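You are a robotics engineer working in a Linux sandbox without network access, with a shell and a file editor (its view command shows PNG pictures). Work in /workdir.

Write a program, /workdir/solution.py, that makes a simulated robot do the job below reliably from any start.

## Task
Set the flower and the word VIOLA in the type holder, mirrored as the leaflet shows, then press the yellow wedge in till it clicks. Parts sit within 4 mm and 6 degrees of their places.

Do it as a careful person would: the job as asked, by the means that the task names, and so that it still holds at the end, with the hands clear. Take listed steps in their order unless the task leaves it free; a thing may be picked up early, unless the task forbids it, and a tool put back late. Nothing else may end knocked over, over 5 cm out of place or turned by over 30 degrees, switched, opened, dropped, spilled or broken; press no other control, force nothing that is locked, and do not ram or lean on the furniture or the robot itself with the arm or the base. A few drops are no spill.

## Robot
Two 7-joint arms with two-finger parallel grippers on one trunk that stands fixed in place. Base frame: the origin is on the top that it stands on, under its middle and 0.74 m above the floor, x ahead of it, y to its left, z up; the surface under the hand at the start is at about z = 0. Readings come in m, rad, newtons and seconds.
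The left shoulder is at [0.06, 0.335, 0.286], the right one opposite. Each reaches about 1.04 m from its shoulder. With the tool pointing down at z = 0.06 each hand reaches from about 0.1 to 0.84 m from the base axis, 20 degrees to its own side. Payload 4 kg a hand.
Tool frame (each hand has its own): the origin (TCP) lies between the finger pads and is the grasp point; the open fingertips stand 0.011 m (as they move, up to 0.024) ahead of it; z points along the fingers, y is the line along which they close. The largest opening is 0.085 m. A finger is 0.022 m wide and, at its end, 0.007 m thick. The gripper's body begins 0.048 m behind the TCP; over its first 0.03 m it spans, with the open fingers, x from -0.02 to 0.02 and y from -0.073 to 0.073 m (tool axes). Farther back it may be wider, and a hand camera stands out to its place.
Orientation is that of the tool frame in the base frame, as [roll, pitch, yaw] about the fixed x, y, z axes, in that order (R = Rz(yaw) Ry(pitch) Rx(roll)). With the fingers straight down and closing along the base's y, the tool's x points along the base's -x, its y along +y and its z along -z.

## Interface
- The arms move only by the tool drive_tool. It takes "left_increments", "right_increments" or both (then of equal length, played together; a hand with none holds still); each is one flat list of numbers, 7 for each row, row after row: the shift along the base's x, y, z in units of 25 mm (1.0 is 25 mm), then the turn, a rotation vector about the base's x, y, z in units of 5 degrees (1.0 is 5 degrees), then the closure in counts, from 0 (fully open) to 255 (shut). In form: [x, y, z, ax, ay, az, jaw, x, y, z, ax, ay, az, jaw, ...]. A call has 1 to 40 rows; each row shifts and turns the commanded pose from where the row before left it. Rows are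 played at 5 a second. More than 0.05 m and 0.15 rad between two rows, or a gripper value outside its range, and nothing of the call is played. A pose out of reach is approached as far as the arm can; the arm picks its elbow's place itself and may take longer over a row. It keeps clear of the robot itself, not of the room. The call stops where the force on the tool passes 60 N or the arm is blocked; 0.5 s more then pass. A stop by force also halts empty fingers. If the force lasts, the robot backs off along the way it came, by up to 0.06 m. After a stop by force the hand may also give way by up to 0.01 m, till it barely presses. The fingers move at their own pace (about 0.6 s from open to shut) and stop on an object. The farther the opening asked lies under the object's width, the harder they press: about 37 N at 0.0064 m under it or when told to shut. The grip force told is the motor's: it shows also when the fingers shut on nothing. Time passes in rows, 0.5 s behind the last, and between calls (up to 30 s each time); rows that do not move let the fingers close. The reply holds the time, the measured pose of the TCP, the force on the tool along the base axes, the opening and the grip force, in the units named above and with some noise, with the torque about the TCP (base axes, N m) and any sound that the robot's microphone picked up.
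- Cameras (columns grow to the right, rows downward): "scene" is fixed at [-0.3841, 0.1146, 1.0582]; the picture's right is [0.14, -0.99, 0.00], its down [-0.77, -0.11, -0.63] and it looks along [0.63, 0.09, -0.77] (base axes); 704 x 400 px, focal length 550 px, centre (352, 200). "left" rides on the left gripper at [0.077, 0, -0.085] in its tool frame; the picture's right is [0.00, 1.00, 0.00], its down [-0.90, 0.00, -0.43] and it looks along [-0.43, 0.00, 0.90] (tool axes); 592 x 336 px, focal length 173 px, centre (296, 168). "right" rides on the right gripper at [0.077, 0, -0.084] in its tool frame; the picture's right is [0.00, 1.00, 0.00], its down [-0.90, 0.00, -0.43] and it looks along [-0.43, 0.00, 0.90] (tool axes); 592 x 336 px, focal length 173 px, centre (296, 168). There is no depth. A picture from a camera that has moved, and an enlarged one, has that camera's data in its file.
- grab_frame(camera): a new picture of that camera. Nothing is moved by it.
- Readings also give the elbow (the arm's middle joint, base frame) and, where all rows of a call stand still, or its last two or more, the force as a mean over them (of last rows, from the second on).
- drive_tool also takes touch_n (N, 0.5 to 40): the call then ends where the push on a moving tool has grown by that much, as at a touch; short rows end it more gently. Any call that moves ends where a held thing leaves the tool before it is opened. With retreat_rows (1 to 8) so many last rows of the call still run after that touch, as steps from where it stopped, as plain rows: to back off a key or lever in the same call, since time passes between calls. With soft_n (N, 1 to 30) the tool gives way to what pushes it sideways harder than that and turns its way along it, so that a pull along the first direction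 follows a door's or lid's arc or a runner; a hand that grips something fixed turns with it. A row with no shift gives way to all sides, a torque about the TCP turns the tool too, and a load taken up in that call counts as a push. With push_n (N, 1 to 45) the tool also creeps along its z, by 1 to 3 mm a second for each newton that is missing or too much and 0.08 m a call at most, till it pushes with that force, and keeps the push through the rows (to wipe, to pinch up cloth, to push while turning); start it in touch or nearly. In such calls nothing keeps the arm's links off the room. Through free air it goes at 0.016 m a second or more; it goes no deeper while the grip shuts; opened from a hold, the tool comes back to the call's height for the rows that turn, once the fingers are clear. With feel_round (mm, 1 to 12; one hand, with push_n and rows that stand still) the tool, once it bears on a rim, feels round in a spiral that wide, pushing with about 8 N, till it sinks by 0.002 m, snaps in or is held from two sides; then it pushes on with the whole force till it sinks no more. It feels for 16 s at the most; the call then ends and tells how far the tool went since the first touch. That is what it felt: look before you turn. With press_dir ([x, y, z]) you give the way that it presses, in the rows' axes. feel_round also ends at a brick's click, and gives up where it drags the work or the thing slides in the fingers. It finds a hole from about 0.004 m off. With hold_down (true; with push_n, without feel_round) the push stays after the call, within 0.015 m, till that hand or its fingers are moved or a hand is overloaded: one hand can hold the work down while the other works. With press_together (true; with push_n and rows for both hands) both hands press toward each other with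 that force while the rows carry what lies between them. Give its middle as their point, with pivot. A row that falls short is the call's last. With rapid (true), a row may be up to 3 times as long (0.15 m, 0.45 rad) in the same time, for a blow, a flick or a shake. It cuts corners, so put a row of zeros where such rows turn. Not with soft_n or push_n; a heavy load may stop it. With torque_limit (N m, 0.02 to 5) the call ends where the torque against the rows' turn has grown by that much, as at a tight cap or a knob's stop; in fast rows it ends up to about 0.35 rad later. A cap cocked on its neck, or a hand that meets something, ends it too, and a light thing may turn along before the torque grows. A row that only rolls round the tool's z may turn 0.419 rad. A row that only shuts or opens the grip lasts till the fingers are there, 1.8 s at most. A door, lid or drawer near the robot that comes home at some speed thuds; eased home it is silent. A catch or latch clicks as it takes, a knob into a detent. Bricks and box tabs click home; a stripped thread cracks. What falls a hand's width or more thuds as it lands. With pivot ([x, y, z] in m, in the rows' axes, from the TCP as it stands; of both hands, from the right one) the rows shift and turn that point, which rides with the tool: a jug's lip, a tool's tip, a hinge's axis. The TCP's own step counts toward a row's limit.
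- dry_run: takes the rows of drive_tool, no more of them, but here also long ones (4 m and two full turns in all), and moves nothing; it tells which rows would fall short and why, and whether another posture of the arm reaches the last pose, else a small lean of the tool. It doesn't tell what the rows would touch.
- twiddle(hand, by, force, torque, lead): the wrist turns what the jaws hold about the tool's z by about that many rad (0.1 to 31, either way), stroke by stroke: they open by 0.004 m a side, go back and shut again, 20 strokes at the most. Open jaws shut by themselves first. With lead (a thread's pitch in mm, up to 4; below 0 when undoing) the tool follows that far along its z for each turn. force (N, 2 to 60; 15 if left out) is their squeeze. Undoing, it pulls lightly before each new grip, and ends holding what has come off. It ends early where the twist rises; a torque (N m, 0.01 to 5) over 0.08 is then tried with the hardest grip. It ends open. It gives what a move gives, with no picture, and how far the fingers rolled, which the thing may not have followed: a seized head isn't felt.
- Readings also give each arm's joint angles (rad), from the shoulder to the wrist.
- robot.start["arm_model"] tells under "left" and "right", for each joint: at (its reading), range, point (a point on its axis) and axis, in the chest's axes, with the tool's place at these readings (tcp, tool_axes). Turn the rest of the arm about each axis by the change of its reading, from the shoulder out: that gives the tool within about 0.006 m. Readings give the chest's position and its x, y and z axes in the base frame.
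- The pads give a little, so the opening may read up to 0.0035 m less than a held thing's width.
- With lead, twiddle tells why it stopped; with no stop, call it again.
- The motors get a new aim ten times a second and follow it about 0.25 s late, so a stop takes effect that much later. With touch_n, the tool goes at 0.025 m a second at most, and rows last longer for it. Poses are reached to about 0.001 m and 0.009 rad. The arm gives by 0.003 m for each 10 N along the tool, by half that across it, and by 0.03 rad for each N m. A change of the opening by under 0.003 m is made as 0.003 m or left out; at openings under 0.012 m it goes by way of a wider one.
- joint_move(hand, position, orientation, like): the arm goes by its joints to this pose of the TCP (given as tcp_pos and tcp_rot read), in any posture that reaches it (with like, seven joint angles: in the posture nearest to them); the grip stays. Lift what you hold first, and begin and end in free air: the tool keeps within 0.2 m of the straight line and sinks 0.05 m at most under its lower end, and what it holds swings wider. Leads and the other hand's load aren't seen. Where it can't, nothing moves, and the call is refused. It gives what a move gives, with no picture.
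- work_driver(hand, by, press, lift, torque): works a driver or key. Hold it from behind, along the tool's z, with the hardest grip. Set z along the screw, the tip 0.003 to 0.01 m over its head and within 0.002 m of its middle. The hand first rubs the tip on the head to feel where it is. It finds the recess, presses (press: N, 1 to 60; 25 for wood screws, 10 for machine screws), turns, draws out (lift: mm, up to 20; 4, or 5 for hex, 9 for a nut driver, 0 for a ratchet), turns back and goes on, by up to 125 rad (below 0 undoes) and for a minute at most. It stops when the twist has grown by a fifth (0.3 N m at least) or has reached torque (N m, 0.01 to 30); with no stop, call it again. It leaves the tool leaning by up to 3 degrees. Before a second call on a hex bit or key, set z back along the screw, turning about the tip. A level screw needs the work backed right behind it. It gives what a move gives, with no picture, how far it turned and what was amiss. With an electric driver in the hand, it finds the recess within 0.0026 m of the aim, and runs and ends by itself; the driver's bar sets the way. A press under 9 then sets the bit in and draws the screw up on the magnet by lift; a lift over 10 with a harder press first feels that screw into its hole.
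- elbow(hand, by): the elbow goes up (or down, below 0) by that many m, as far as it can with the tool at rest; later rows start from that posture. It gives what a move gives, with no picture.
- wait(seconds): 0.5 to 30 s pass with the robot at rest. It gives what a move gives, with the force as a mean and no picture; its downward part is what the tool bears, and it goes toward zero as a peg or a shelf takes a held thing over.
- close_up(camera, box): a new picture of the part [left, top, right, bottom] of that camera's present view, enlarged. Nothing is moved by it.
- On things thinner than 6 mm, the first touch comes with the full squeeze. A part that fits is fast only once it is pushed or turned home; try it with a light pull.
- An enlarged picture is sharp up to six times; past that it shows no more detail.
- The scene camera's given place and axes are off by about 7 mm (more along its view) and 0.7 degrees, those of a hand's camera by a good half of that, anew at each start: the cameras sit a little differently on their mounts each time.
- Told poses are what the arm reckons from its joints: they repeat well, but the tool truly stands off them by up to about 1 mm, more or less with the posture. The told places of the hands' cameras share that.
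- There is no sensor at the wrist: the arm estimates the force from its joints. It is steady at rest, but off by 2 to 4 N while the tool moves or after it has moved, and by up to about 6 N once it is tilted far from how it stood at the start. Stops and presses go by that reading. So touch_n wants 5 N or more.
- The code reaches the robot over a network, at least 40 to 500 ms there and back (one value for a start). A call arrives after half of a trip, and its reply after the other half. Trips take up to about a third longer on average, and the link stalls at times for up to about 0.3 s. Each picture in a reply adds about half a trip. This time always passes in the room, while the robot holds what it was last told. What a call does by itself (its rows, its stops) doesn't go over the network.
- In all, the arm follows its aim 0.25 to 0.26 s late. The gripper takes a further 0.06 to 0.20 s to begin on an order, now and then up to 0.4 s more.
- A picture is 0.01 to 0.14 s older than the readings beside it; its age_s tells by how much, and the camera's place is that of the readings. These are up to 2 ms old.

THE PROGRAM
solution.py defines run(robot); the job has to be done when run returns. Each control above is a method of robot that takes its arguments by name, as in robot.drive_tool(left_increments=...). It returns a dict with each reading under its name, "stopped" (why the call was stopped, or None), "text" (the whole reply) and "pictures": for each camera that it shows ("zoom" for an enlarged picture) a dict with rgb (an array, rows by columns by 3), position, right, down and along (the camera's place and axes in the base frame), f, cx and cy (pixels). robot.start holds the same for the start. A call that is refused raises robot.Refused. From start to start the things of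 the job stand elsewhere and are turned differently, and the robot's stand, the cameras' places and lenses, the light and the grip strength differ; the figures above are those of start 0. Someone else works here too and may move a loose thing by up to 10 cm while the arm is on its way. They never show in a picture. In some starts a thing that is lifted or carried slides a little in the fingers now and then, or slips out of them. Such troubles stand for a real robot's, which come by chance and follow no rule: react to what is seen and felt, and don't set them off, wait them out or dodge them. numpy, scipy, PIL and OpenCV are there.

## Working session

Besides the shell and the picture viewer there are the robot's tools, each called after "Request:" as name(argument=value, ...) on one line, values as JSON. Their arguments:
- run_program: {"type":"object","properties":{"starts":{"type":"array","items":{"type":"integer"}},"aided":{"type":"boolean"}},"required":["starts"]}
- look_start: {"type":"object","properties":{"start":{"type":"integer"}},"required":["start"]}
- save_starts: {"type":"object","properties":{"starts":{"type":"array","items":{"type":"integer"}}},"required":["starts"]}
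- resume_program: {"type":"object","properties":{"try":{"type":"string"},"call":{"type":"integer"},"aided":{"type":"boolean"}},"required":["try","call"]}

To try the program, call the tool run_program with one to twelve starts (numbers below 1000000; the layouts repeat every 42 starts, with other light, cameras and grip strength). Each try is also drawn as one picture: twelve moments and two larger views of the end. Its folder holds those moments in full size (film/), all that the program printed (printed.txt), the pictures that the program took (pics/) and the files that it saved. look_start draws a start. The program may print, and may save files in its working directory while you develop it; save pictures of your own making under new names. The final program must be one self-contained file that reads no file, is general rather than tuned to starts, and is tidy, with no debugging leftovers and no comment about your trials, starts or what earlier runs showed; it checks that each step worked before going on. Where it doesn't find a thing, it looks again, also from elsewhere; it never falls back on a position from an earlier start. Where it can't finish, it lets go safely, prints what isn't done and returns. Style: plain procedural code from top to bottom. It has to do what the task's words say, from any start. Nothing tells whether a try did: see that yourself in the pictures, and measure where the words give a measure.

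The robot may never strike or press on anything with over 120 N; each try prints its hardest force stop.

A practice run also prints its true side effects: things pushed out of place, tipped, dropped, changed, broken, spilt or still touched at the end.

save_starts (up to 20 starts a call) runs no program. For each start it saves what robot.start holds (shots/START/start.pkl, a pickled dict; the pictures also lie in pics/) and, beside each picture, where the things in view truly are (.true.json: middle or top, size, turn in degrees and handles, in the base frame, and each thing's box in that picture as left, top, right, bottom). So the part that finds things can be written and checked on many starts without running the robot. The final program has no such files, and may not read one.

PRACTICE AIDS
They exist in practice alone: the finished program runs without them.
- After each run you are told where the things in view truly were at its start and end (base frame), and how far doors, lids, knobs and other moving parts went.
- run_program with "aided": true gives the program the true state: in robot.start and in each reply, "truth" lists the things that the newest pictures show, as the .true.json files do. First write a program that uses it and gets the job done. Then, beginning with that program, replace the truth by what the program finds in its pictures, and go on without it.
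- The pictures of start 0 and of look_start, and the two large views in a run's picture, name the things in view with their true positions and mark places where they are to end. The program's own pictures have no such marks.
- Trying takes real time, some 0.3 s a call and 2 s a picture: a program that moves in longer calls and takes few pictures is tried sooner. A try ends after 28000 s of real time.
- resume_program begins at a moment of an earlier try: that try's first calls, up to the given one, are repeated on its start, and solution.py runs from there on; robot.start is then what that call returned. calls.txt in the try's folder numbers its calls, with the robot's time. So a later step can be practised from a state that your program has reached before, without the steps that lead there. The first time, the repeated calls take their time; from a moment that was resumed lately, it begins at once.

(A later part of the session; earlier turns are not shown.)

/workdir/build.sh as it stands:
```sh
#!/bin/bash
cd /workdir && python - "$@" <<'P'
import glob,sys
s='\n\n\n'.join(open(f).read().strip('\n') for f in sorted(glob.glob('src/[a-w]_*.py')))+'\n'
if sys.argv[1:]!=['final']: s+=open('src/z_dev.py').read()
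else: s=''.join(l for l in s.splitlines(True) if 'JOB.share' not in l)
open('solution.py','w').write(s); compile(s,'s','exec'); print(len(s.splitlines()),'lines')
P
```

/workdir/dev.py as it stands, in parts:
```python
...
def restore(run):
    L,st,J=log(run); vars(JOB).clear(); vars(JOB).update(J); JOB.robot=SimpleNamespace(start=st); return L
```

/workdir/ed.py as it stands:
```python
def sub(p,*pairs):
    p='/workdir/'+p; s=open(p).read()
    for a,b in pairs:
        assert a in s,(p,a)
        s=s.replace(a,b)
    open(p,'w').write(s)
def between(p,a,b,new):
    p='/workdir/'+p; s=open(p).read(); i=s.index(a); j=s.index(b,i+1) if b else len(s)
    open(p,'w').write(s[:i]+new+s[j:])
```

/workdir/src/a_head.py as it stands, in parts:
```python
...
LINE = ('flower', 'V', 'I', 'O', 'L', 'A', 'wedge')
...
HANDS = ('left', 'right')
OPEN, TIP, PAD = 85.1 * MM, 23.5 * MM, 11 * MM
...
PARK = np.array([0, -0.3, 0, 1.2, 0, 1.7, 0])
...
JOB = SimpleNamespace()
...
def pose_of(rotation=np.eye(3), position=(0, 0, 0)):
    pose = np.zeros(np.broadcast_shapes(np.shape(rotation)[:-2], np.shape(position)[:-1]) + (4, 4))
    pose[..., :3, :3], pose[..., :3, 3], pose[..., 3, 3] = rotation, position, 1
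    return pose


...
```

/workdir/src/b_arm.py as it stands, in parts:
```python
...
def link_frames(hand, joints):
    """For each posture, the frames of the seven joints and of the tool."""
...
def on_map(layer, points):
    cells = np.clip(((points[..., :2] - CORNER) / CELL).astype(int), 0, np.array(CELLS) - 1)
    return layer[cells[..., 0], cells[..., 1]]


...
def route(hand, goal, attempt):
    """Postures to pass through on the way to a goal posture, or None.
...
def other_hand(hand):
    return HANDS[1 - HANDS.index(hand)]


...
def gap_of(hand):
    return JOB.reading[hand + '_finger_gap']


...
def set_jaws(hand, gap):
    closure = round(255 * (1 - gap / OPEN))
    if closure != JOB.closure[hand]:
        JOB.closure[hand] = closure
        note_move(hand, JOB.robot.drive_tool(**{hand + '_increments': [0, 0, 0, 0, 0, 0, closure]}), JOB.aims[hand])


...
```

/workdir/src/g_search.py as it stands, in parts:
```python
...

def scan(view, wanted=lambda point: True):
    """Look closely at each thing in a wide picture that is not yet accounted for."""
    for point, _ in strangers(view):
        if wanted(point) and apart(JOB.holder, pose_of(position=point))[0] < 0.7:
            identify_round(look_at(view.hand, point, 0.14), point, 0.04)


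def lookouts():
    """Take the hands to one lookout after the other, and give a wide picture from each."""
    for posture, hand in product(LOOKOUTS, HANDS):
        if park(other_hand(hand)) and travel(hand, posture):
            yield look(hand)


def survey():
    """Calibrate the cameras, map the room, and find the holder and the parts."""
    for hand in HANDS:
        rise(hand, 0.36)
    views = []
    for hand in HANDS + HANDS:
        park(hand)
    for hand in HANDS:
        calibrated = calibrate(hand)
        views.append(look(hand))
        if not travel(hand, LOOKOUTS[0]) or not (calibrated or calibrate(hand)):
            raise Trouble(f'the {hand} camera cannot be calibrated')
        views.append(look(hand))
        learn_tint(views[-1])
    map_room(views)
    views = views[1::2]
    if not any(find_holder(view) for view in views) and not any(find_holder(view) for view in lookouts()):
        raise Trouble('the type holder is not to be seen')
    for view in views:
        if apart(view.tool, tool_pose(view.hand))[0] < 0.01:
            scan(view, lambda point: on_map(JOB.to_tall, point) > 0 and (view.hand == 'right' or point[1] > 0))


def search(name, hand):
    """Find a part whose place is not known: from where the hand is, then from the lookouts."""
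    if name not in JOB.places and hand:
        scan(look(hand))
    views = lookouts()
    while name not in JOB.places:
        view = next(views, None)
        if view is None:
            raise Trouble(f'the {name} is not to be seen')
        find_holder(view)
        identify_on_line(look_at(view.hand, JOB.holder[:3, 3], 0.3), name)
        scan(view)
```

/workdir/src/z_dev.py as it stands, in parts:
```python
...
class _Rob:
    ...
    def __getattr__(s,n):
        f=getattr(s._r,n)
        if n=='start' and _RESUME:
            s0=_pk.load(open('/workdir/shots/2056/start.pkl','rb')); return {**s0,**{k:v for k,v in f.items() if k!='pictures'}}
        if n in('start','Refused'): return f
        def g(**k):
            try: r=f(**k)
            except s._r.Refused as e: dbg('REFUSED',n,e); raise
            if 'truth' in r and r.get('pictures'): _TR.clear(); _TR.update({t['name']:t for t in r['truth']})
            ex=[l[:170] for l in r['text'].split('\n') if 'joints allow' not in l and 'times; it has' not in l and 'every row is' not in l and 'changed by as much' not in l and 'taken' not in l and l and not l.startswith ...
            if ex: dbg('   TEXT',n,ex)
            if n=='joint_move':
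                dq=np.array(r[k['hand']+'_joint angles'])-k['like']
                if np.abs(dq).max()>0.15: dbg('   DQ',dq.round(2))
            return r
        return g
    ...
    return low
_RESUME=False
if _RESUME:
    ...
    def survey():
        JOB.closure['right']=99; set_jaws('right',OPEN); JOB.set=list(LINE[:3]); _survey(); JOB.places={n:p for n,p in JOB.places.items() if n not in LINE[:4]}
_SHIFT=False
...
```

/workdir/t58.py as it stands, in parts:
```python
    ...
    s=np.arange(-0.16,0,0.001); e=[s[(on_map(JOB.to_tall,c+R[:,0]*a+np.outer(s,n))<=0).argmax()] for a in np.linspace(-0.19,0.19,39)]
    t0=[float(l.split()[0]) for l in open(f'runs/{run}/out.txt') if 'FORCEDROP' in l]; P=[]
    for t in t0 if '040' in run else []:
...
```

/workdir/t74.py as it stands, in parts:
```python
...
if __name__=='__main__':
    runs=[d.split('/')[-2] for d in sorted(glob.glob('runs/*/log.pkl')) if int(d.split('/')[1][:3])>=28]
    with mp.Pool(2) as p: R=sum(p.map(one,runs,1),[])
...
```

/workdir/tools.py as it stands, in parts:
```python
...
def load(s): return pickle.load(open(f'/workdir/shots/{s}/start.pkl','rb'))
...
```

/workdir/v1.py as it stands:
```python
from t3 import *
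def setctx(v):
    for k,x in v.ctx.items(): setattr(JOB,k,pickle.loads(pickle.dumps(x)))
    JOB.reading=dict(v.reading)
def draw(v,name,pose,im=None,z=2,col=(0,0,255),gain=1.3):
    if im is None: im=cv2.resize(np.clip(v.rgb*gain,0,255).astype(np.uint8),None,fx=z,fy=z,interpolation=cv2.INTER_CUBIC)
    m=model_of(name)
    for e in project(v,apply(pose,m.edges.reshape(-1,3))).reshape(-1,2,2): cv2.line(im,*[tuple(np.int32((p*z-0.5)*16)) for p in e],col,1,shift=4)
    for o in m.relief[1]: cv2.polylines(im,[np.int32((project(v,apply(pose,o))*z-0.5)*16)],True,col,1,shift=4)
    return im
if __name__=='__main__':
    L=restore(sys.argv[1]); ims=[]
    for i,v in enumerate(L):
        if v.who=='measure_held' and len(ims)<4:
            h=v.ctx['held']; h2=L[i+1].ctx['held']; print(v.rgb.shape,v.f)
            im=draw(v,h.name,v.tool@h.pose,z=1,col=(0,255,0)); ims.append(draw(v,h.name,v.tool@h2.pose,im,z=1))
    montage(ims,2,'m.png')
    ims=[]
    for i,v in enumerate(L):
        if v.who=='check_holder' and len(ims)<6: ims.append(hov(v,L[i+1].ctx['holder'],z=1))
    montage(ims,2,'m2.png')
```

Request:
run_program(starts=[2064,2065,2066,2067,2068,2069,2070,2071,2072,2073,2074,2075])

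```text
start 2064: the program ran to its end; ended at 387 s after 248 calls; force stops 0; side effects: none; picture: runs/063_start2064/film.png
truly, at the start (base frame, m): type holder middle [0.271, 0.225, 0.014], turned -134.0 degrees; flower block middle [0.469, 0.221, 0.013], turned 118.0 degrees; letter v block middle [0.407, 0.186, 0.013], turned -90.0 degrees; letter i block middle [0.187, 0.104, 0.013], turned 70.0 degrees; letter o block middle [0.52, 0.317, 0.013], turned 105.0 degrees; letter l block middle [0.233, 0.052, 0.013], turned -87.0 degrees; letter a block middle [0.326, 0.108, 0.013], turned 13.0 degrees; yellow wedge middle [0.202, 0.295, 0.008], turned 55.0 degrees; leaflet middle [0.516, 0.013, 0.133], turned -143.0 degrees; letter t block middle [0.437, 0.398, 0.013], turned -131.0 degrees; letter f block middle [0.14, 0.1, 0.013], turned -141.0 degrees
truly, at the end (base frame, m): type holder middle [0.271, 0.225, 0.014], turned -134.0 degrees; flower block middle [0.232, 0.184, 0.029], turned -134.0 degrees; letter v block middle [0.247, 0.199, 0.029], turned -134.0 degrees; letter i block middle [0.259, 0.211, 0.029], turned 46.0 degrees; letter o block middle [0.271, 0.224, 0.029], turned 46.0 degrees; letter l block middle [0.285, 0.238, 0.029], turned -133.0 degrees; letter a block middle [0.298, 0.252, 0.029], turned -133.0 degrees; yellow wedge middle [0.312, 0.267, 0.031], turned 46.0 degrees
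The wedge slipped out of the fingers and is sought again.
The line is set and the wedge has clicked.

start 2065: the program ran to its end; ended at 331 s after 202 calls; force stops 0; side effects: none; picture: runs/063_start2065/film.png
truly, at the start (base frame, m): type holder middle [0.223, 0.421, 0.014], turned 51.0 degrees; flower block middle [0.298, 0.248, 0.013], turned 70.0 degrees; letter v block middle [0.438, 0.08, 0.013], turned -115.0 degrees; letter i block middle [0.412, 0.221, 0.013], turned -164.0 degrees; letter o block middle [0.349, 0.126, 0.013], turned 6.0 degrees; letter l block middle [0.302, 0.321, 0.013], turned 86.0 degrees; letter a block middle [0.198, 0.123, 0.013], turned 11.0 degrees; yellow wedge middle [0.125, 0.177, 0.008], turned 147.0 degrees; leaflet middle [0.599, 0.02, 0.133], turned -131.0 degrees; letter t block middle [0.437, 0.398, 0.013], turned -131.0 degrees; letter f block middle [0.14, 0.1, 0.013], turned -141.0 degrees
truly, at the end (base frame, m): type holder middle [0.223, 0.421, 0.014], turned 51.0 degrees; flower block middle [0.259, 0.465, 0.029], turned 51.0 degrees; letter v block middle [0.245, 0.449, 0.029], turned 51.0 degrees; letter i block middle [0.235, 0.436, 0.029], turned -129.0 degrees; letter o block middle [0.224, 0.422, 0.029], turned 51.0 degrees; letter l block middle [0.211, 0.406, 0.029], turned 51.0 degrees; letter a block middle [0.199, 0.391, 0.029], turned 52.0 degrees; yellow wedge middle [0.186, 0.375, 0.031], turned 52.0 degrees
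The line is set and the wedge has clicked.

start 2066: the program ran to its end; ended at 352 s after 218 calls; force stops 0; side effects: none; picture: runs/063_start2066/film.png
truly, at the start (base frame, m): type holder middle [0.275, -0.108, 0.014], turned 137.0 degrees; flower block middle [0.243, 0.113, 0.013], turned -128.0 degrees; letter v block middle [0.042, -0.075, 0.013], turned 117.0 degrees; letter i block middle [0.199, -0.243, 0.013], turned -72.0 degrees; letter o block middle [0.256, 0.176, 0.013], turned 24.0 degrees; letter l block middle [0.245, -0.296, 0.013], turned 70.0 degrees; letter a block middle [0.224, 0.051, 0.013], turned 118.0 degrees; yellow wedge middle [0.142, 0.071, 0.008], turned 122.0 degrees; leaflet middle [0.539, -0.152, 0.133], turned -94.0 degrees; letter t block middle [0.178, 0.14, 0.013], turned -86.0 degrees; letter f block middle [0.178, -0.28, 0.013], turned -96.0 degrees
truly, at the end (base frame, m): type holder middle [0.275, -0.108, 0.014], turned 137.0 degrees; flower block middle [0.234, -0.07, 0.029], turned 137.0 degrees; letter v block middle [0.25, -0.084, 0.029], turned 137.0 degrees; letter i block middle [0.262, -0.096, 0.029], turned -43.0 degrees; letter o block middle [0.275, -0.107, 0.029], turned -43.0 degrees; letter l block middle [0.289, -0.121, 0.029], turned 137.0 degrees; letter a block middle [0.304, -0.134, 0.029], turned 137.0 degrees; yellow wedge middle [0.319, -0.148, 0.031], turned -42.0 degrees
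The line is set and the wedge has clicked.

start 2067: the program ran to its end; ended at 369 s after 227 calls; force stops 0; side effects: none; picture: runs/063_start2067/film.png
truly, at the start (base frame, m): type holder middle [0.184, -0.004, 0.014], turned -78.0 degrees; flower block middle [0.385, 0.264, 0.013], turned 57.0 degrees; letter v block middle [0.022, 0.091, 0.013], turned 117.0 degrees; letter i block middle [0.268, -0.159, 0.013], turned -36.0 degrees; letter o block middle [0.082, -0.043, 0.013], turned -65.0 degrees; letter l block middle [0.317, -0.173, 0.013], turned -84.0 degrees; letter a block middle [0.012, -0.121, 0.013], turned 179.0 degrees; yellow wedge middle [0.045, 0.177, 0.008], turned 152.0 degrees; leaflet middle [0.547, -0.023, 0.133], turned -92.0 degrees; letter t block middle [0.178, 0.24, 0.013], turned -86.0 degrees; letter f block middle [0.178, -0.18, 0.013], turned -96.0 degrees
truly, at the end (base frame, m): type holder middle [0.184, -0.004, 0.014], turned -78.0 degrees; flower block middle [0.196, -0.059, 0.029], turned -78.0 degrees; letter v block middle [0.191, -0.038, 0.029], turned -78.0 degrees; letter i block middle [0.188, -0.022, 0.029], turned -78.0 degrees; letter o block middle [0.184, -0.005, 0.029], turned -78.0 degrees; letter l block middle [0.18, 0.015, 0.029], turned -77.0 degrees; letter a block middle [0.177, 0.035, 0.029], turned -78.0 degrees; yellow wedge middle [0.173, 0.054, 0.031], turned 102.0 degrees
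The line is set and the wedge has clicked.

start 2068: the program ran to its end; ended at 495 s after 279 calls; force stops 0; side effects: none; picture: runs/063_start2068/film.png
truly, at the start (base frame, m): type holder middle [0.088, 0.138, 0.014], turned -10.0 degrees; flower block middle [0.28, 0.266, 0.013], turned -37.0 degrees; letter v block middle [0.111, 0.241, 0.013], turned 21.0 degrees; letter i block middle [0.185, -0.143, 0.013], turned 152.0 degrees; letter o block middle [0.237, -0.035, 0.013], turned -134.0 degrees; letter l block middle [0.388, 0.227, 0.013], turned 149.0 degrees; letter a block middle [0.242, 0.05, 0.013], turned -146.0 degrees; yellow wedge middle [0.239, 0.185, 0.008], turned 13.0 degrees; leaflet middle [0.574, 0.071, 0.133], turned -79.0 degrees; letter f block middle [0.228, -0.13, 0.013], turned -96.0 degrees; letter t block middle [0.228, 0.29, 0.013], turned -86.0 degrees
truly, at the end (base frame, m): type holder middle [0.088, 0.138, 0.014], turned -10.0 degrees; flower block middle [0.143, 0.127, 0.029], turned -10.0 degrees; letter v block middle [0.122, 0.132, 0.029], turned -10.0 degrees; letter i block middle [0.106, 0.135, 0.029], turned -10.0 degrees; letter o block middle [0.089, 0.138, 0.029], turned 170.0 degrees; letter l block middle [0.069, 0.142, 0.029], turned -10.0 degrees; letter a block middle [0.05, 0.144, 0.029], turned -10.0 degrees; yellow wedge middle [0.03, 0.149, 0.031], turned 170.0 degrees
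The I slipped out of the fingers and is sought again.
The I slipped out of the fingers and is sought again.
The line is set and the wedge has clicked.

start 2069: the program ran to its end; ended at 497 s after 253 calls; force stops 0; side effects: none; picture: runs/063_start2069/film.png
truly, at the start (base frame, m): type holder middle [0.188, 0.18, 0.014], turned -90.0 degrees; flower block middle [0.27, 0.185, 0.013], turned 126.0 degrees; letter i block middle [0.319, 0.217, 0.013], turned -116.0 degrees; letter o block middle [0.327, 0.15, 0.013], turned 158.0 degrees; letter l block middle [0.286, -0.025, 0.013], turned 77.0 degrees; letter a block middle [0.109, 0.025, 0.013], turned -159.0 degrees; yellow wedge middle [0.088, 0.147, 0.008], turned -152.0 degrees; leaflet middle [0.519, 0.062, 0.133], turned -79.0 degrees; letter f block middle [0.178, -0.03, 0.013], turned -96.0 degrees; letter t block middle [0.178, 0.39, 0.013], turned -86.0 degrees
truly, at the end (base frame, m): type holder middle [0.188, 0.18, 0.014], turned -90.0 degrees; flower block middle [0.188, 0.124, 0.029], turned -90.0 degrees; letter v block middle [0.188, 0.145, 0.029], turned -90.0 degrees; letter i block middle [0.188, 0.162, 0.029], turned -90.0 degrees; letter o block middle [0.188, 0.179, 0.029], turned 90.0 degrees; letter l block middle [0.188, 0.199, 0.029], turned -89.0 degrees; letter a block middle [0.188, 0.219, 0.029], turned -89.0 degrees; yellow wedge middle [0.188, 0.239, 0.031], turned -90.0 degrees
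The line is set and the wedge has clicked.

start 2070: the program ran to its end; ended at 472 s after 283 calls; force stops 0; side effects: none; picture: runs/063_start2070/film.png
truly, at the start (base frame, m): type holder middle [0.207, 0.153, 0.014], turned -94.0 degrees; flower block middle [0.131, 0.147, 0.013], turned 30.0 degrees; letter v block middle [0.211, -0.007, 0.013], turned -1.0 degrees; letter i block middle [0.037, 0.148, 0.013], turned -95.0 degrees; letter o block middle [0.271, -0.028, 0.013], turned -164.0 degrees; letter l block middle [0.064, 0.227, 0.013], turned 90.0 degrees; letter a block middle [0.118, -0.038, 0.013], turned 25.0 degrees; yellow wedge middle [0.311, 0.094, 0.008], turned -106.0 degrees; leaflet middle [0.536, 0.114, 0.133], turned -73.0 degrees; letter f block middle [0.178, -0.08, 0.013], turned -96.0 degrees; letter t block middle [0.178, 0.34, 0.013], turned -86.0 degrees
truly, at the end (base frame, m): type holder middle [0.207, 0.153, 0.014], turned -94.0 degrees; flower block middle [0.202, 0.097, 0.029], turned -94.0 degrees; letter v block middle [0.204, 0.118, 0.029], turned -94.0 degrees; letter i block middle [0.205, 0.135, 0.029], turned -94.0 degrees; letter o block middle [0.206, 0.152, 0.029], turned -94.0 degrees; letter l block middle [0.208, 0.172, 0.029], turned -94.0 degrees; letter a block middle [0.21, 0.191, 0.029], turned -94.0 degrees; yellow wedge middle [0.211, 0.212, 0.031], turned 86.0 degrees
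The wedge slipped out of the fingers and is sought again.
The line is set and the wedge has clicked.

start 2071: the program ran to its end; ended at 390 s after 231 calls; force stops 0; side effects: none; picture: runs/063_start2071/film.png
truly, at the start (base frame, m): type holder middle [0.188, 0.08, 0.014], turned -90.0 degrees; flower block middle [0.257, 0.054, 0.013], turned 15.0 degrees; letter v block middle [0.336, 0.23, 0.013], turned 173.0 degrees; letter i block middle [0.108, 0.014, 0.013], turned 176.0 degrees; letter o block middle [0.219, 0.246, 0.013], turned 80.0 degrees; letter l block middle [0.369, -0.05, 0.013], turned 4.0 degrees; letter a block middle [0.263, -0.106, 0.013], turned 10.0 degrees; yellow wedge middle [0.208, 0.359, 0.008], turned 0.0 degrees; leaflet middle [0.544, -0.004, 0.133], turned -104.0 degrees; letter f block middle [0.178, -0.13, 0.013], turned -96.0 degrees; letter t block middle [0.178, 0.29, 0.013], turned -86.0 degrees
truly, at the end (base frame, m): type holder middle [0.188, 0.08, 0.014], turned -90.0 degrees; flower block middle [0.188, 0.024, 0.029], turned -90.0 degrees; letter v block middle [0.188, 0.045, 0.029], turned -90.0 degrees; letter i block middle [0.188, 0.062, 0.029], turned 90.0 degrees; letter o block middle [0.188, 0.079, 0.029], turned 90.0 degrees; letter l block middle [0.188, 0.099, 0.029], turned -90.0 degrees; letter a block middle [0.188, 0.118, 0.029], turned -90.0 degrees; yellow wedge middle [0.188, 0.139, 0.031], turned -90.0 degrees
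The line is set and the wedge has clicked.

start 2072: the program ran to its end; ended at 403 s after 248 calls; force stops 0; side effects: none; picture: runs/063_start2072/film.png
truly, at the start (base frame, m): type holder middle [0.323, 0.131, 0.014], turned 135.0 degrees; flower block middle [0.386, 0.292, 0.013], turned 26.0 degrees; letter v block middle [0.46, 0.157, 0.013], turned -28.0 degrees; letter i block middle [0.292, 0.265, 0.013], turned -72.0 degrees; letter o block middle [0.311, 0.323, 0.013], turned 112.0 degrees; letter l block middle [0.366, 0.204, 0.013], turned -150.0 degrees; letter a block middle [0.217, 0.086, 0.013], turned 9.0 degrees; yellow wedge middle [0.159, 0.326, 0.008], turned -96.0 degrees; letter t block middle [0.437, 0.397, 0.013], turned -131.0 degrees; leaflet middle [0.622, 0.022, 0.133], turned -135.0 degrees; letter f block middle [0.14, 0.1, 0.013], turned -141.0 degrees
truly, at the end (base frame, m): type holder middle [0.323, 0.131, 0.014], turned 135.0 degrees; flower block middle [0.283, 0.171, 0.029], turned 135.0 degrees; letter v block middle [0.299, 0.156, 0.029], turned 135.0 degrees; letter i block middle [0.31, 0.144, 0.029], turned -45.0 degrees; letter o block middle [0.322, 0.132, 0.029], turned 135.0 degrees; letter l block middle [0.337, 0.118, 0.029], turned 135.0 degrees; letter a block middle [0.351, 0.104, 0.029], turned 134.0 degrees; yellow wedge middle [0.365, 0.089, 0.031], turned 135.0 degrees
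The O slipped out of the fingers and is sought again.
The line is set and the wedge has clicked.

start 2073: the program ran to its end; ended at 381 s after 222 calls; force stops 0; side effects: none; picture: runs/063_start2073/film.png
truly, at the start (base frame, m): type holder middle [0.235, 0.151, 0.014], turned -100.0 degrees; flower block middle [0.231, 0.312, 0.013], turned -90.0 degrees; letter v block middle [0.373, 0.227, 0.013], turned 104.0 degrees; letter i block middle [0.413, 0.133, 0.013], turned -35.0 degrees; letter o block middle [0.32, 0.161, 0.013], turned -76.0 degrees; letter l block middle [0.125, 0.114, 0.013], turned -45.0 degrees; letter a block middle [0.403, 0.268, 0.013], turned -88.0 degrees; yellow wedge middle [0.343, 0.021, 0.008], turned 21.0 degrees; leaflet middle [0.581, 0.139, 0.133], turned -95.0 degrees; letter f block middle [0.228, -0.03, 0.013], turned -96.0 degrees; letter t block middle [0.228, 0.39, 0.013], turned -86.0 degrees
truly, at the end (base frame, m): type holder middle [0.235, 0.151, 0.014], turned -100.0 degrees; flower block middle [0.226, 0.095, 0.029], turned -100.0 degrees; letter v block middle [0.229, 0.116, 0.029], turned -100.0 degrees; letter i block middle [0.233, 0.133, 0.029], turned -99.0 degrees; letter o block middle [0.235, 0.15, 0.029], turned -99.0 degrees; letter l block middle [0.238, 0.17, 0.029], turned -99.0 degrees; letter a block middle [0.242, 0.189, 0.029], turned -100.0 degrees; yellow wedge middle [0.245, 0.209, 0.031], turned -100.0 degrees
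The wedge slipped out of the fingers and is sought again.
The line is set and the wedge has clicked.

start 2074: the program ran to its end; ended at 458 s after 273 calls; force stops 0; side effects: none; picture: runs/063_start2074/film.png
truly, at the start (base frame, m): type holder middle [0.265, -0.193, 0.014], turned -172.0 degrees; flower block middle [0.133, 0.113, 0.013], turned 0.0 degrees; letter v block middle [0.366, 0.15, 0.013], turned -119.0 degrees; letter i block middle [0.296, -0.347, 0.013], turned -100.0 degrees; letter o block middle [0.066, -0.204, 0.013], turned -66.0 degrees; letter l block middle [0.194, 0.032, 0.013], turned -116.0 degrees; letter a block middle [0.241, -0.052, 0.013], turned 115.0 degrees; yellow wedge middle [0.303, 0.023, 0.008], turned -71.0 degrees; leaflet middle [0.506, -0.103, 0.133], turned -93.0 degrees
truly, at the end (base frame, m): type holder middle [0.265, -0.193, 0.014], turned -172.0 degrees; flower block middle [0.209, -0.201, 0.029], turned -172.0 degrees; letter v block middle [0.23, -0.197, 0.029], turned -172.0 degrees; letter i block middle [0.246, -0.195, 0.029], turned 8.0 degrees; letter o block middle [0.264, -0.193, 0.029], turned 8.0 degrees; letter l block middle [0.284, -0.19, 0.029], turned -172.0 degrees; letter a block middle [0.303, -0.188, 0.029], turned -173.0 degrees; yellow wedge middle [0.119, 0.504, 0.008], turned -74.0 degrees
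The I slipped out of the fingers and is sought again.
The wedge slipped out of the fingers and is sought again.
Not done, because the wedge is not to be seen. Still to set: wedge.

start 2075: the program ran to its end; ended at 415 s after 218 calls; force stops 0; side effects: none; picture: runs/063_start2075/film.png
truly, at the start (base frame, m): type holder middle [0.19, -0.045, 0.014], turned 88.0 degrees; flower block middle [0.301, -0.034, 0.013], turned -117.0 degrees; letter v block middle [0.334, 0.217, 0.013], turned -59.0 degrees; letter i block middle [0.271, -0.161, 0.013], turned 102.0 degrees; letter o block middle [0.154, 0.104, 0.013], turned -43.0 degrees; letter l block middle [0.344, 0.145, 0.013], turned -151.0 degrees; letter a block middle [0.032, 0.102, 0.013], turned -81.0 degrees; yellow wedge middle [0.258, 0.177, 0.008], turned -149.0 degrees; leaflet middle [0.567, -0.035, 0.133], turned -91.0 degrees; letter f block middle [0.178, -0.18, 0.013], turned -96.0 degrees; letter t block middle [0.178, 0.24, 0.013], turned -86.0 degrees
truly, at the end (base frame, m): type holder middle [0.19, -0.045, 0.014], turned 88.0 degrees; flower block middle [0.191, 0.012, 0.029], turned 88.0 degrees; letter v block middle [0.191, -0.01, 0.029], turned 88.0 degrees; letter i block middle [0.19, -0.026, 0.029], turned 88.0 degrees; letter o block middle [0.19, -0.044, 0.029], turned -91.0 degrees; letter l block middle [0.19, -0.064, 0.029], turned 89.0 degrees; letter a block middle [0.188, -0.083, 0.029], turned 89.0 degrees; yellow wedge middle [0.188, -0.104, 0.031], turned 88.0 degrees
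The line is set and the wedge has clicked.
```

```bash
cd /workdir; awk '$2>250' runs/063_start2074/calls.txt | awk '{printf "%s:%s:%s ",$1,$2,substr($4,1,7)}' | cut -c1-1500; echo; ls runs/063_start2074/film
```

```text
166:252.7:joint_m 167:256.2:joint_m 168:256.4:dry_run 169:256.6:close_u 170:258.3:drive_t 171:260.4:drive_t 172:261.6:drive_t 173:262.7:drive_t 174:264.0:drive_t 175:268.4:joint_m 176:268.5:dry_run 177:268.7:close_u 178:269.1:close_u 179:270.5:drive_t 180:274.1:drive_t 181:275.0:drive_t 182:278.6:drive_t 183:279.6:drive_t 184:280.7:drive_t 185:282.0:drive_t 186:282.1:close_u 187:293.4:joint_m 188:296.1:joint_m 189:298.6:joint_m 190:301.1:joint_m 191:301.2:dry_run 192:301.4:close_u 193:303.3:drive_t 194:305.4:drive_t 195:306.6:drive_t 196:307.7:drive_t 197:308.9:drive_t 198:311.3:joint_m 199:313.6:joint_m 200:317.9:joint_m 201:319.4:joint_m 202:319.5:grab_fr 203:322.5:joint_m 204:325.4:joint_m 205:328.2:joint_m 206:329.7:joint_m 207:329.8:grab_fr 208:330.2:close_u 209:330.9:close_u 210:335.0:close_u 211:335.7:close_u 212:336.2:close_u 213:339.8:joint_m 214:341.3:joint_m 215:341.4:grab_fr 216:341.8:close_u 217:342.5:close_u 218:346.3:close_u 219:347.0:close_u 220:347.7:close_u 221:349.5:joint_m 222:352.1:joint_m 223:352.2:grab_fr 224:352.6:close_u 225:353.2:close_u 226:359.3:joint_m 227:361.9:joint_m 228:362.0:grab_fr 229:362.4:close_u 230:363.1:close_u 231:367.0:close_u 232:367.6:close_u 233:370.6:joint_m 234:372.7:joint_m 235:372.9:grab_fr 236:373.3:close_u 237:374.0:close_u 238:377.8:close_u 239:378.5:close_u 240:379.0:close_u 241:383.3:joint_m 242:385.5:joint_m 243:385.6:grab_fr 244:386.0:close_u 245:386.7:close_u 246:390.5:close_u 247:391.2:close_u 248:391.9:close_u 249:39

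00_0s.png
01_27s.png
02_51s.png
03_74s.png
04_98s.png
05_126s.png
06_157s.png
07_200s.png
08_248s.png
09_309s.png
10_387s.png
11_458s.png
```

View /workdir/runs/063_start2074/film.png

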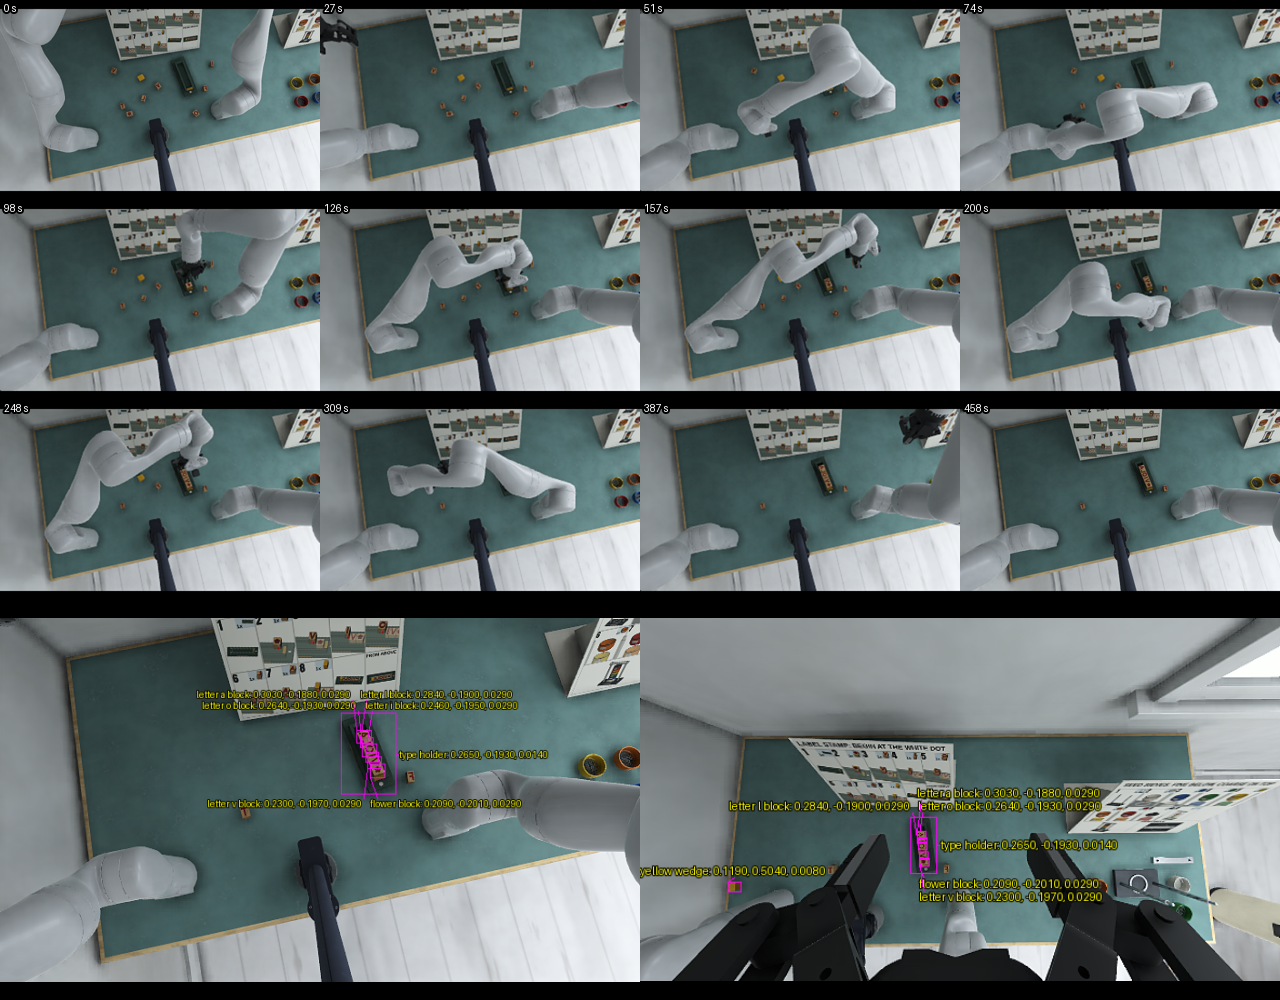

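```bash
cd /workdir; ls runs/063_start2074/pics | grep png | tail -n +38 | tr '\n' ' ' | cut -c1-500; echo; python - <<'E'
import json,glob
for f in sorted(glob.glob('runs/063_start2074/pics/2[0-5]*.json'))[:14]:
    j=json.load(open(f)); print(f[-14:],j['position'],j['along'])
E
grep -n "^def route" -B22 -A34 src/b_arm.py
```

```text
122_zoom.png 127_zoom.png 138_zoom.png 139_zoom.png 148_zoom.png 155_zoom.png 164_zoom.png 165_zoom.png 174_zoom.png 178_zoom.png 186_zoom.png 187_zoom.png 197_zoom.png 201_zoom.png 210_zoom.png 211_zoom.png 220_zoom.png 227_zoom.png 238_right.png 244_left.png 245_zoom.png 246_zoom.png 247_zoom.png 248_zoom.png 249_zoom.png 252_right.png 253_zoom.png 254_zoom.png 255_zoom.png 257_zoom.png 258_zoom.png 261_left.png 262_zoom.png 263_zoom.png 266_right.png 267_zoom.png 268_zoom.png 269_zoom.png 271

/201_zoom.json [0.2735, -0.122, 0.2007] [-0.1944, 0.3878, -0.901]
/210_zoom.json [0.3789, -0.1783, 0.2167] [-0.4273, -0.0571, -0.9023]
/211_zoom.json [0.3789, -0.1783, 0.217] [-0.4271, -0.0574, -0.9024]
/220_zoom.json [0.3785, -0.1793, 0.218] [-0.4243, -0.0521, -0.904]
/227_zoom.json [0.2628, 0.1388, 0.1208] [0.303, -0.8599, -0.4107]
238_right.json [0.2638, 0.2987, 0.2773] [0.0079, 0.5079, -0.8614]
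/244_left.json [0.3907, 0.328, 0.5785] [-0.437, -0.0037, -0.8994]
/245_zoom.json [0.3909, 0.328, 0.5787] [-0.4365, -0.0038, -0.8996]
/246_zoom.json [0.3908, 0.328, 0.5788] [-0.436, -0.0038, -0.8999]
/247_zoom.json [0.3908, 0.3279, 0.5788] [-0.436, -0.0038, -0.8999]
/248_zoom.json [0.3908, 0.328, 0.5788] [-0.436, -0.0039, -0.8999]
/249_zoom.json [0.3908, 0.328, 0.5788] [-0.436, -0.0038, -0.8999]
252_right.json [0.3904, -0.3296, 0.5768] [-0.4407, 0.0017, -0.8976]
/253_zoom.json [0.3905, -0.3297, 0.5769] [-0.4399, 0.0015, -0.898]
104-    feet = centres - LEAN * np.minimum(centres[..., 2:], TALL_THINGS) * JOB.back
105-    to_tall = np.maximum(on_map(JOB.to_tall, centres), on_map(JOB.to_tall, feet) / np.hypot(1, LEAN))
106-    return np.stack([on_map(JOB.to_wall, centres) - radii - 0.01,
107-                     np.maximum(to_tall - radii, heights - TALL_THINGS) - margins, heights - floor], -1).min(-2)
108-
109-
110-def clearance(hand, joints, gap, floor, robot):
111-    """For each posture, the room beyond the safety margins; below 0 it is not safe.
112-
113-    The columns tell it for the robot, the arm itself, the walls, tall things and the floor given.
114-    """
115-    frames, balls = link_frames(hand, joints), tool_balls(gap)
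116-    shoulder, elbow, wrist = (frames[:, i, None, :3, 3] for i in (1, 3, 5))
117-    steps = np.linspace(0.25, 1, 4)[:, None]
118-    tool = apply(frames[:, 7], balls[:, :3])
119-    centres = np.concatenate([shoulder + (elbow - shoulder) * steps[1:], elbow + (wrist - elbow) * steps, tool], 1)
120-    radii = np.concatenate([[0.065, 0.07, 0.09, 0.07, 0.06, 0.055, 0.06], balls[:, 3]])
121-    upper_arm = [solid(frames[:, 2], (0, 0, 0.21), 0.05)]
122-    return np.column_stack([(gaps_to(robot, centres) - radii).min(1) - 0.006,
123-                            (gaps_to(upper_arm, tool) - balls[:, 3]).min(1) - 0.006, room_round(centres, radii, floor)])
124-
125-
126:def route(hand, goal, attempt):
127-    """Postures to pass through on the way to a goal posture, or None.
128-
129-    Each attempt gives another way; the first ones keep the widest berth from walls and tall things.
130-    """
131-    def room(joints):
132-        return clearance(hand, joints, gap_of(hand), LOW_THINGS, robot)
133-
134-    def free(first, last):
135-        way = room(np.linspace(first, last, int(np.abs(last - first).max() / 0.03) + 2))
136-        return (way >= np.minimum(way[[0, -1]].min(0), berth) - 3 * MM).all()
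137-
138-    start, robot = joints_of(hand), robot_solids(other_hand(hand), joints_of(other_hand(hand)))
139-    berth = np.array([0, 0, 0.01, 0.03, 0]) / (1 + attempt // 2)
140-    if room(goal).min() < min(room(PARK).min(), 0) - 3 * MM:
141-        return None
142-    if attempt % 2 == 0 and free(start, goal):
143-        return [goal]
144-    middle, random = (start + goal) / 2, np.random.default_rng(attempt)
145-    vias = middle + random.uniform(0, 0.9, (600, 1)) * (PARK - middle + random.normal(0, 0.7, (600, 7)))
146-    vias = vias[(joint_room(hand, vias) > 0.1) & (room(vias) > berth + 0.02).all(1)]
147-    firsts, lasts = [], []
148-    for via in vias[np.argsort(np.linalg.norm(vias - start, axis=1) + np.linalg.norm(vias - goal, axis=1))]:
149-        from_start, to_goal = free(start, via), free(via, goal)
150-        if from_start and to_goal:
151-            return [via, goal]
152-        firsts, lasts = firsts + [via] * int(from_start), lasts + [via] * int(to_goal)
153-    return next(([first, last, goal] for first, last in product(firsts[:15], lasts[:15]) if free(first, last)), None)
154-
155-
156-# ---------------------------------------------------------------- moving
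157-
158-def other_hand(hand):
159-    return HANDS[1 - HANDS.index(hand)]
160-
```

```bash
cd /workdir; cat > t77.py <<'E'
from v1 import *
import re,ast,multiprocessing as mp
def one(run):
    try: L=restore(run)
    except Exception: return []
    q={}; held=None; out=[]
    for l in open(f'runs/{run}/out.txt'):
        l=l.replace('np.True_','True').replace('np.False_','False'); w=l.split(None,2)
        if len(w)<3: continue
        if w[1]=='take': held=('True' in l) and last
        if w[1]=='travel':
            h,ok,j,_=ast.literal_eval(w[2][:w[2].rindex(')')+1]); hand='left' if h=='l' else 'right'; j=np.array(j)
            if held==hand and hand in q: out.append((run,hand,q[hand],j)); held=None
            if ok: q[hand]=j
            last=hand
    return out
def setq(hand,a):
    JOB.reading=dict(JOB.reading); JOB.reading[hand+'_joint angles']=a; JOB.reading[other_hand(hand)+'_joint angles']=PARK; JOB.reading[hand+'_finger_gap']=0.028; JOB.held=True
def stats(hand,a,way):
    pts=np.vstack([np.linspace(x,y,20) for x,y in zip([a]+way,way)]); P=link_frames(hand,pts)[:,7,:3,3]
    return len(way),P[:,2].max(),on_map(JOB.to_edge,P).min(),sum(np.abs(x-y).max() for x,y in zip([a]+way,way))
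def ev(run):
    res=[]
    for run,hand,a,b in one(run):
        setq(hand,a); t=time.time(); way=route(hand,b,0)
        if way: res.append((*stats(hand,a,way),time.time()-t))
    return res
if __name__=='__main__':
    runs=[d.split('/')[-2] for d in sorted(glob.glob('runs/*/log.pkl')) if int(d.split('/')[1][:3])>=40]
    with mp.Pool(2) as p: R=np.array(sum(p.map(ev,runs,1),[]))
    for k in (1,2,3):
        A=R[R[:,0]==k]
        if len(A): print(k,len(A),'z',np.percentile(A[:,1],[50,75,90,100]).round(2),'edge',np.percentile(A[:,2],[0,10,50]).round(2),'len',np.percentile(A[:,3],[50,90]).round(2),'cpu',A[:,4].mean().round(2),A[:,4].max().round(1))
E
OMP_NUM_THREADS=1 timeout 570 python t77.py
```

```text
1 540 z [0.13 0.13 0.13 0.24] edge [0.06 0.14 0.27] len [1.18 2.95] cpu 0.0 0.0
2 59 z [0.14 0.15 0.2  0.3 ] edge [0.12 0.19 0.26] len [1.84 2.57] cpu 0.04 0.4
```

```bash
cd /workdir; python - <<'E'
from ed import *
sub('src/b_arm.py',
('''    Each attempt gives another way; the first ones keep the widest berth from walls and tall things.
''','''    Each attempt gives another way; the first ones keep the widest berth from walls and tall things.
    A held part is carried low, so that it does not bounce far if it falls.
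'''),
('''    firsts, lasts = [], []
    for via in vias[np.argsort(np.linalg.norm(vias - start, axis=1) + np.linalg.norm(vias - goal, axis=1))]:
''','''    costs, firsts, lasts = np.linalg.norm(vias - start, axis=1) + np.linalg.norm(vias - goal, axis=1), [], []
    if JOB.held:
        costs += 10 * link_frames(hand, vias)[:, 7, 2, 3]
    for via in vias[np.argsort(costs)]:
'''))
sub('src/g_search.py',
('''def scan(view, wanted=lambda point: True):
    """Look closely at each thing in a wide picture that is not yet accounted for."""''',
'''def scan(view, reach=0.7, wanted=lambda point: True):
    """Look closely at each thing in a wide picture, up to a reach from the holder, that is not yet accounted for."""'''),
("pose_of(position=point))[0] < 0.7:","pose_of(position=point))[0] < reach:"),
("            scan(view, lambda point: on_map","            scan(view, wanted=lambda point: on_map"),
('''from where the hand is, then from the lookouts."""''','''from where the hand is, then from the lookouts, last far and wide."""'''),
('''    views = lookouts()
    while name not in JOB.places:
        view = next(views, None)
''','''    views = ((view, reach) for reach in (0.7, np.inf) for view in lookouts())
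    while name not in JOB.places:
        view, reach = next(views, (None, 0))
'''),
('''        scan(view)''' +'\n' if False else '''name)
        scan(view)''','''name)
        scan(view, reach)'''))
E
grep -n "def link_frames" -A14 src/b_arm.py; OMP_NUM_THREADS=1 timeout 570 python t77.py; tail -n 18 src/g_search.py
```

```text
13:def link_frames(hand, joints):
14-    """For each posture, the frames of the seven joints and of the tool."""
15-    arm = JOB.arms[hand]
16-    angles = np.atleast_2d(joints) * arm.sense
17-    rotation, position, frames = np.eye(3), arm.points[0], []
18-    for i in range(7):
19-        rotation = rotation @ about(1 if i % 2 else 2, angles[:, i])
20-        frames.append(pose_of(rotation, position))
21-        position = position + rotation @ (arm.points[i + 1] - arm.points[i])
22-    return np.stack(frames + [pose_of(rotation @ about(2, np.pi), position)], 1)
23-
24-
25-def settle(hand, joints, goal):
26-    """Bend each posture as little as is needed to put the tool at the goal; also tells which got there."""
27-    for _ in range(3):
1 540 z [0.13 0.13 0.13 0.24] edge [0.06 0.14 0.27] len [1.18 2.95] cpu 0.0 0.0
2 59 z [0.12 0.13 0.17 0.3 ] edge [0.11 0.2  0.26] len [1.84 2.57] cpu 0.04 0.3
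        raise Trouble('the type holder is not to be seen')
    for view in views:
        if apart(view.tool, tool_pose(view.hand))[0] < 0.01:
            scan(view, wanted=lambda point: on_map(JOB.to_tall, point) > 0 and (view.hand == 'right' or point[1] > 0))


def search(name, hand):
    """Find a part whose place is not known: from where the hand is, then from the lookouts, last far and wide."""
    if name not in JOB.places and hand:
        scan(look(hand))
    views = ((view, reach) for reach in (0.7, np.inf) for view in lookouts())
    while name not in JOB.places:
        view, reach = next(views, (None, 0))
        if view is None:
            raise Trouble(f'the {name} is not to be seen')
        find_holder(view)
        identify_on_line(look_at(view.hand, JOB.holder[:3, 3], 0.3), name)
        scan(view, reach)
```

```bash
cd /workdir; python - <<'E'
from ed import *
sub('src/z_dev.py',("shots/2056/","shots/2074/"),("_RESUME=False","_RESUME=True"),("JOB.set=list(LINE[:3]); _survey()","JOB.set=list(LINE[:6]); _survey()"),("n not in LINE[:4]","n not in LINE"))
from v1 import *
restore('062_start151'); print(link_frames('left',np.zeros((0,7)))[:,7,2,3])
E
./build.sh
```

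```text
[]
1713 lines
```

Request:
save_starts(starts=[2074])

```text
shots/2074: start.pkl, pics/000_scene.true.json, pics/000_right.true.json, pics/000_left.true.json
```

Request:
resume_program(try="063_start2074", call=206, aided=true)

```text
start 2074: the program ran to its end; ended at 341 s after 11 calls; force stops 0; side effects: none; picture: runs/065_start2074/film.png
truly, at the start (base frame, m): type holder middle [0.265, -0.193, 0.014], turned -172.0 degrees; flower block middle [0.133, 0.113, 0.013], turned 0.0 degrees; letter v block middle [0.366, 0.15, 0.013], turned -119.0 degrees; letter i block middle [0.296, -0.347, 0.013], turned -100.0 degrees; letter o block middle [0.066, -0.204, 0.013], turned -66.0 degrees; letter l block middle [0.194, 0.032, 0.013], turned -116.0 degrees; letter a block middle [0.241, -0.052, 0.013], turned 115.0 degrees; yellow wedge middle [0.303, 0.023, 0.008], turned -71.0 degrees; leaflet middle [0.506, -0.103, 0.133], turned -93.0 degrees
truly, at the end (base frame, m): type holder middle [0.265, -0.193, 0.014], turned -172.0 degrees; flower block middle [0.209, -0.201, 0.029], turned -172.0 degrees; letter v block middle [0.23, -0.197, 0.029], turned -172.0 degrees; letter i block middle [0.246, -0.195, 0.029], turned 8.0 degrees; letter o block middle [0.264, -0.193, 0.029], turned 8.0 degrees; letter l block middle [0.284, -0.19, 0.029], turned -172.0 degrees; letter a block middle [0.303, -0.188, 0.029], turned -173.0 degrees; yellow wedge middle [0.119, 0.504, 0.008], turned -74.0 degrees
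Not done, because the left camera cannot be calibrated. Still to set: wedge.
```

```bash
cd /workdir; grep -E "calibrate|set_jaws" runs/065_start2074/out.txt | cut -c1-100; python - <<'E'
from ed import *
sub('src/z_dev.py',("JOB.closure['right']=99; set_jaws('right',OPEN);","JOB.closure=dict.fromkeys(HANDS,99); set_jaws('right',OPEN); set_jaws('left',OPEN);"))
E
./build.sh
```

```text
 331.3 set_jaws ('r', 85.1, 0.0853, 0.0) 
 334.5 look ('0l', 'calibrate') 
 334.5 calibrate ('left', np.False_, '(0.0 0.0 0.0|0.0 0.0 0.0)') 
 337.1 look ('2l', 'calibrate') 
 337.1 calibrate ('left', np.False_, '(0.0 0.0 0.0|0.0 0.0 0.0)') 
 341.1 set_jaws ('l', 85.1, 0.0369, 0.1) 
 341.1 set_jaws ('r', 85.1, 0.0853, 0.1) 
1713 lines
```

Request:
resume_program(try="063_start2074", call=206, aided=true)

```text
start 2074: the program ran to its end; ended at 775 s after 262 calls; force stops 0; side effects: none; picture: runs/066_start2074/film.png
truly, at the start (base frame, m): type holder middle [0.265, -0.193, 0.014], turned -172.0 degrees; flower block middle [0.133, 0.113, 0.013], turned 0.0 degrees; letter v block middle [0.366, 0.15, 0.013], turned -119.0 degrees; letter i block middle [0.296, -0.347, 0.013], turned -100.0 degrees; letter o block middle [0.066, -0.204, 0.013], turned -66.0 degrees; letter l block middle [0.194, 0.032, 0.013], turned -116.0 degrees; letter a block middle [0.241, -0.052, 0.013], turned 115.0 degrees; yellow wedge middle [0.303, 0.023, 0.008], turned -71.0 degrees; leaflet middle [0.506, -0.103, 0.133], turned -93.0 degrees
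truly, at the end (base frame, m): type holder middle [0.265, -0.193, 0.014], turned -172.0 degrees; flower block middle [0.209, -0.201, 0.029], turned -172.0 degrees; letter v block middle [0.23, -0.197, 0.029], turned -172.0 degrees; letter i block middle [0.246, -0.195, 0.029], turned 8.0 degrees; letter o block middle [0.264, -0.193, 0.029], turned 8.0 degrees; letter l block middle [0.284, -0.19, 0.029], turned -172.0 degrees; letter a block middle [0.303, -0.188, 0.029], turned -173.0 degrees; yellow wedge middle [0.323, -0.185, 0.031], turned 8.0 degrees
The wedge slipped out of the fingers and is sought again.
The wedge slipped out of the fingers and is sought again.
The line is set and the wedge has clicked.
```

```bash
cd /workdir; python sm.py 066 | cut -c1-700; grep -E "identify \[.*\[\(" runs/066_start2074/out.txt | sed 's/np\.//g' | cut -c1-140 | head -12; grep -E "identify \[" runs/066_start2074/out.txt | awk '{print $3,$4}' | tr -d '[],' | awk '{printf "%d,%d\n",int($1/60)*60,int($2/60)*60}' | sort | uniq -c | sort -rn | head -14 | tr '\n' ' '
```

```text
066_start2074  NOFIT NOFIT NOFIT
  490:w[rx -30 BLIND36] >put_aside h-7.0 >review >inspect ok(-0.04) ok(0.25) ok(-0.0) ok(-0.06) ok(-0.03) ok(-0.35) 537:[l -40>50] h1.4 579:[l 10] SLIP notravel noseat 592:[lx 50>-40] notake 605:[l 0] notake 616:[lx -40>50] h1.6 654:[l 0] SLIP notravel noseat 675:[l -40>50] REFUSED h2.9 715:[r 0] h3.9 ok(0.01) >press_wedge >pressing {['heard: snap']} >inspect ok(-0.37) ok(0.29) ok(0.16) ok(-0.03) ok(-0.03) ok(-0.31) ok(0.01) >let_go END t775.1 cpu113
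 341.1 identify [180.0, 139.0] False None [('T', '(180.0 139.2 11.8|-0.0 -0.0 -85.7)', 0.72, '')]
 341.1 identify [179.0, -280.0] False None [('F', '(179.0 -279.3 11.8|-0.0 -0.0 -95.9)', 0.71, '')]
 489.5 identify [124.0, 504.0] True None [('wedge', '(118.1 503.5 7.8|94.9 -90.0 0.0)', 0.95, 'TE(-0.9 -0.5|-11.1) z8.0')]
 507.5 identify [121.0, 499.0] True None [('wedge', '(119.4 503.9 7.8|94.8 -90.0 0.0)', 0.97, 'TE(0.4 -0.1|-11.2) z8.0')]
 536.9 identify [352.0, 253.0] True None [('wedge', '(351.9 258.8 7.8|81.6 -90.0 0.0)', 0.98, 'TE(-0.1 0.8|0.6) z8.0')]
 552.3 identify [351.0, 248.0] True None [('wedge', '(352.2 256.6 7.8|81.8 -90.0 0.0)', 0.99, 'TE(0.2 -1.4|0.8) z8.0')]
 581.9 identify [351.0, 248.0] True None [('wedge', '(350.5 249.7 14.8|-0.0 -0.0 90.1)', 0.99, 'TE(0.5 0.7|0.1) z15.0')]
 591.9 identify [338.0, 147.0] True None [('wedge', '(339.2 147.4 13.8|90.0 -0.0 -9.5)', 0.99, 'TE(-0.8 -1.6|-58.9) z14.0')]
 604.9 identify [340.0, 149.0] True None [('wedge', '(339.5 148.6 14.8|0.0 0.0 170.4)', 0.98, 'TE(-0.5 -0.4|0.4) z14.0')]
 615.6 identify [339.0, 148.0] True None [('wedge', '(340.6 148.2 13.8|90.0 -0.0 -9.2)', 0.99, 'TE(0.6 -0.8|-60.2) z14.0')]
 628.1 identify [339.0, 145.0] True None [('wedge', '(339.5 147.6 13.8|90.0 0.0 -9.7)', 0.99, 'TE(-0.5 -1.4|7.4) z14.0')]
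 664.7 identify [298.0, 101.0] True None [('wedge', '(300.6 99.4 14.8|-0.0 0.0 150.9)', 1.0, 'TE(0.6 -0.6|0.9) z15.0')]
      8 0,-720       7 60,-720       4 60,-840       4 300,120       4 240,-120       3 300,240       3 120,480       2 300,-60       1 60,-780       1 240,60       1 240,0       1 180,120       1 120,-840       1 120,-780 
```

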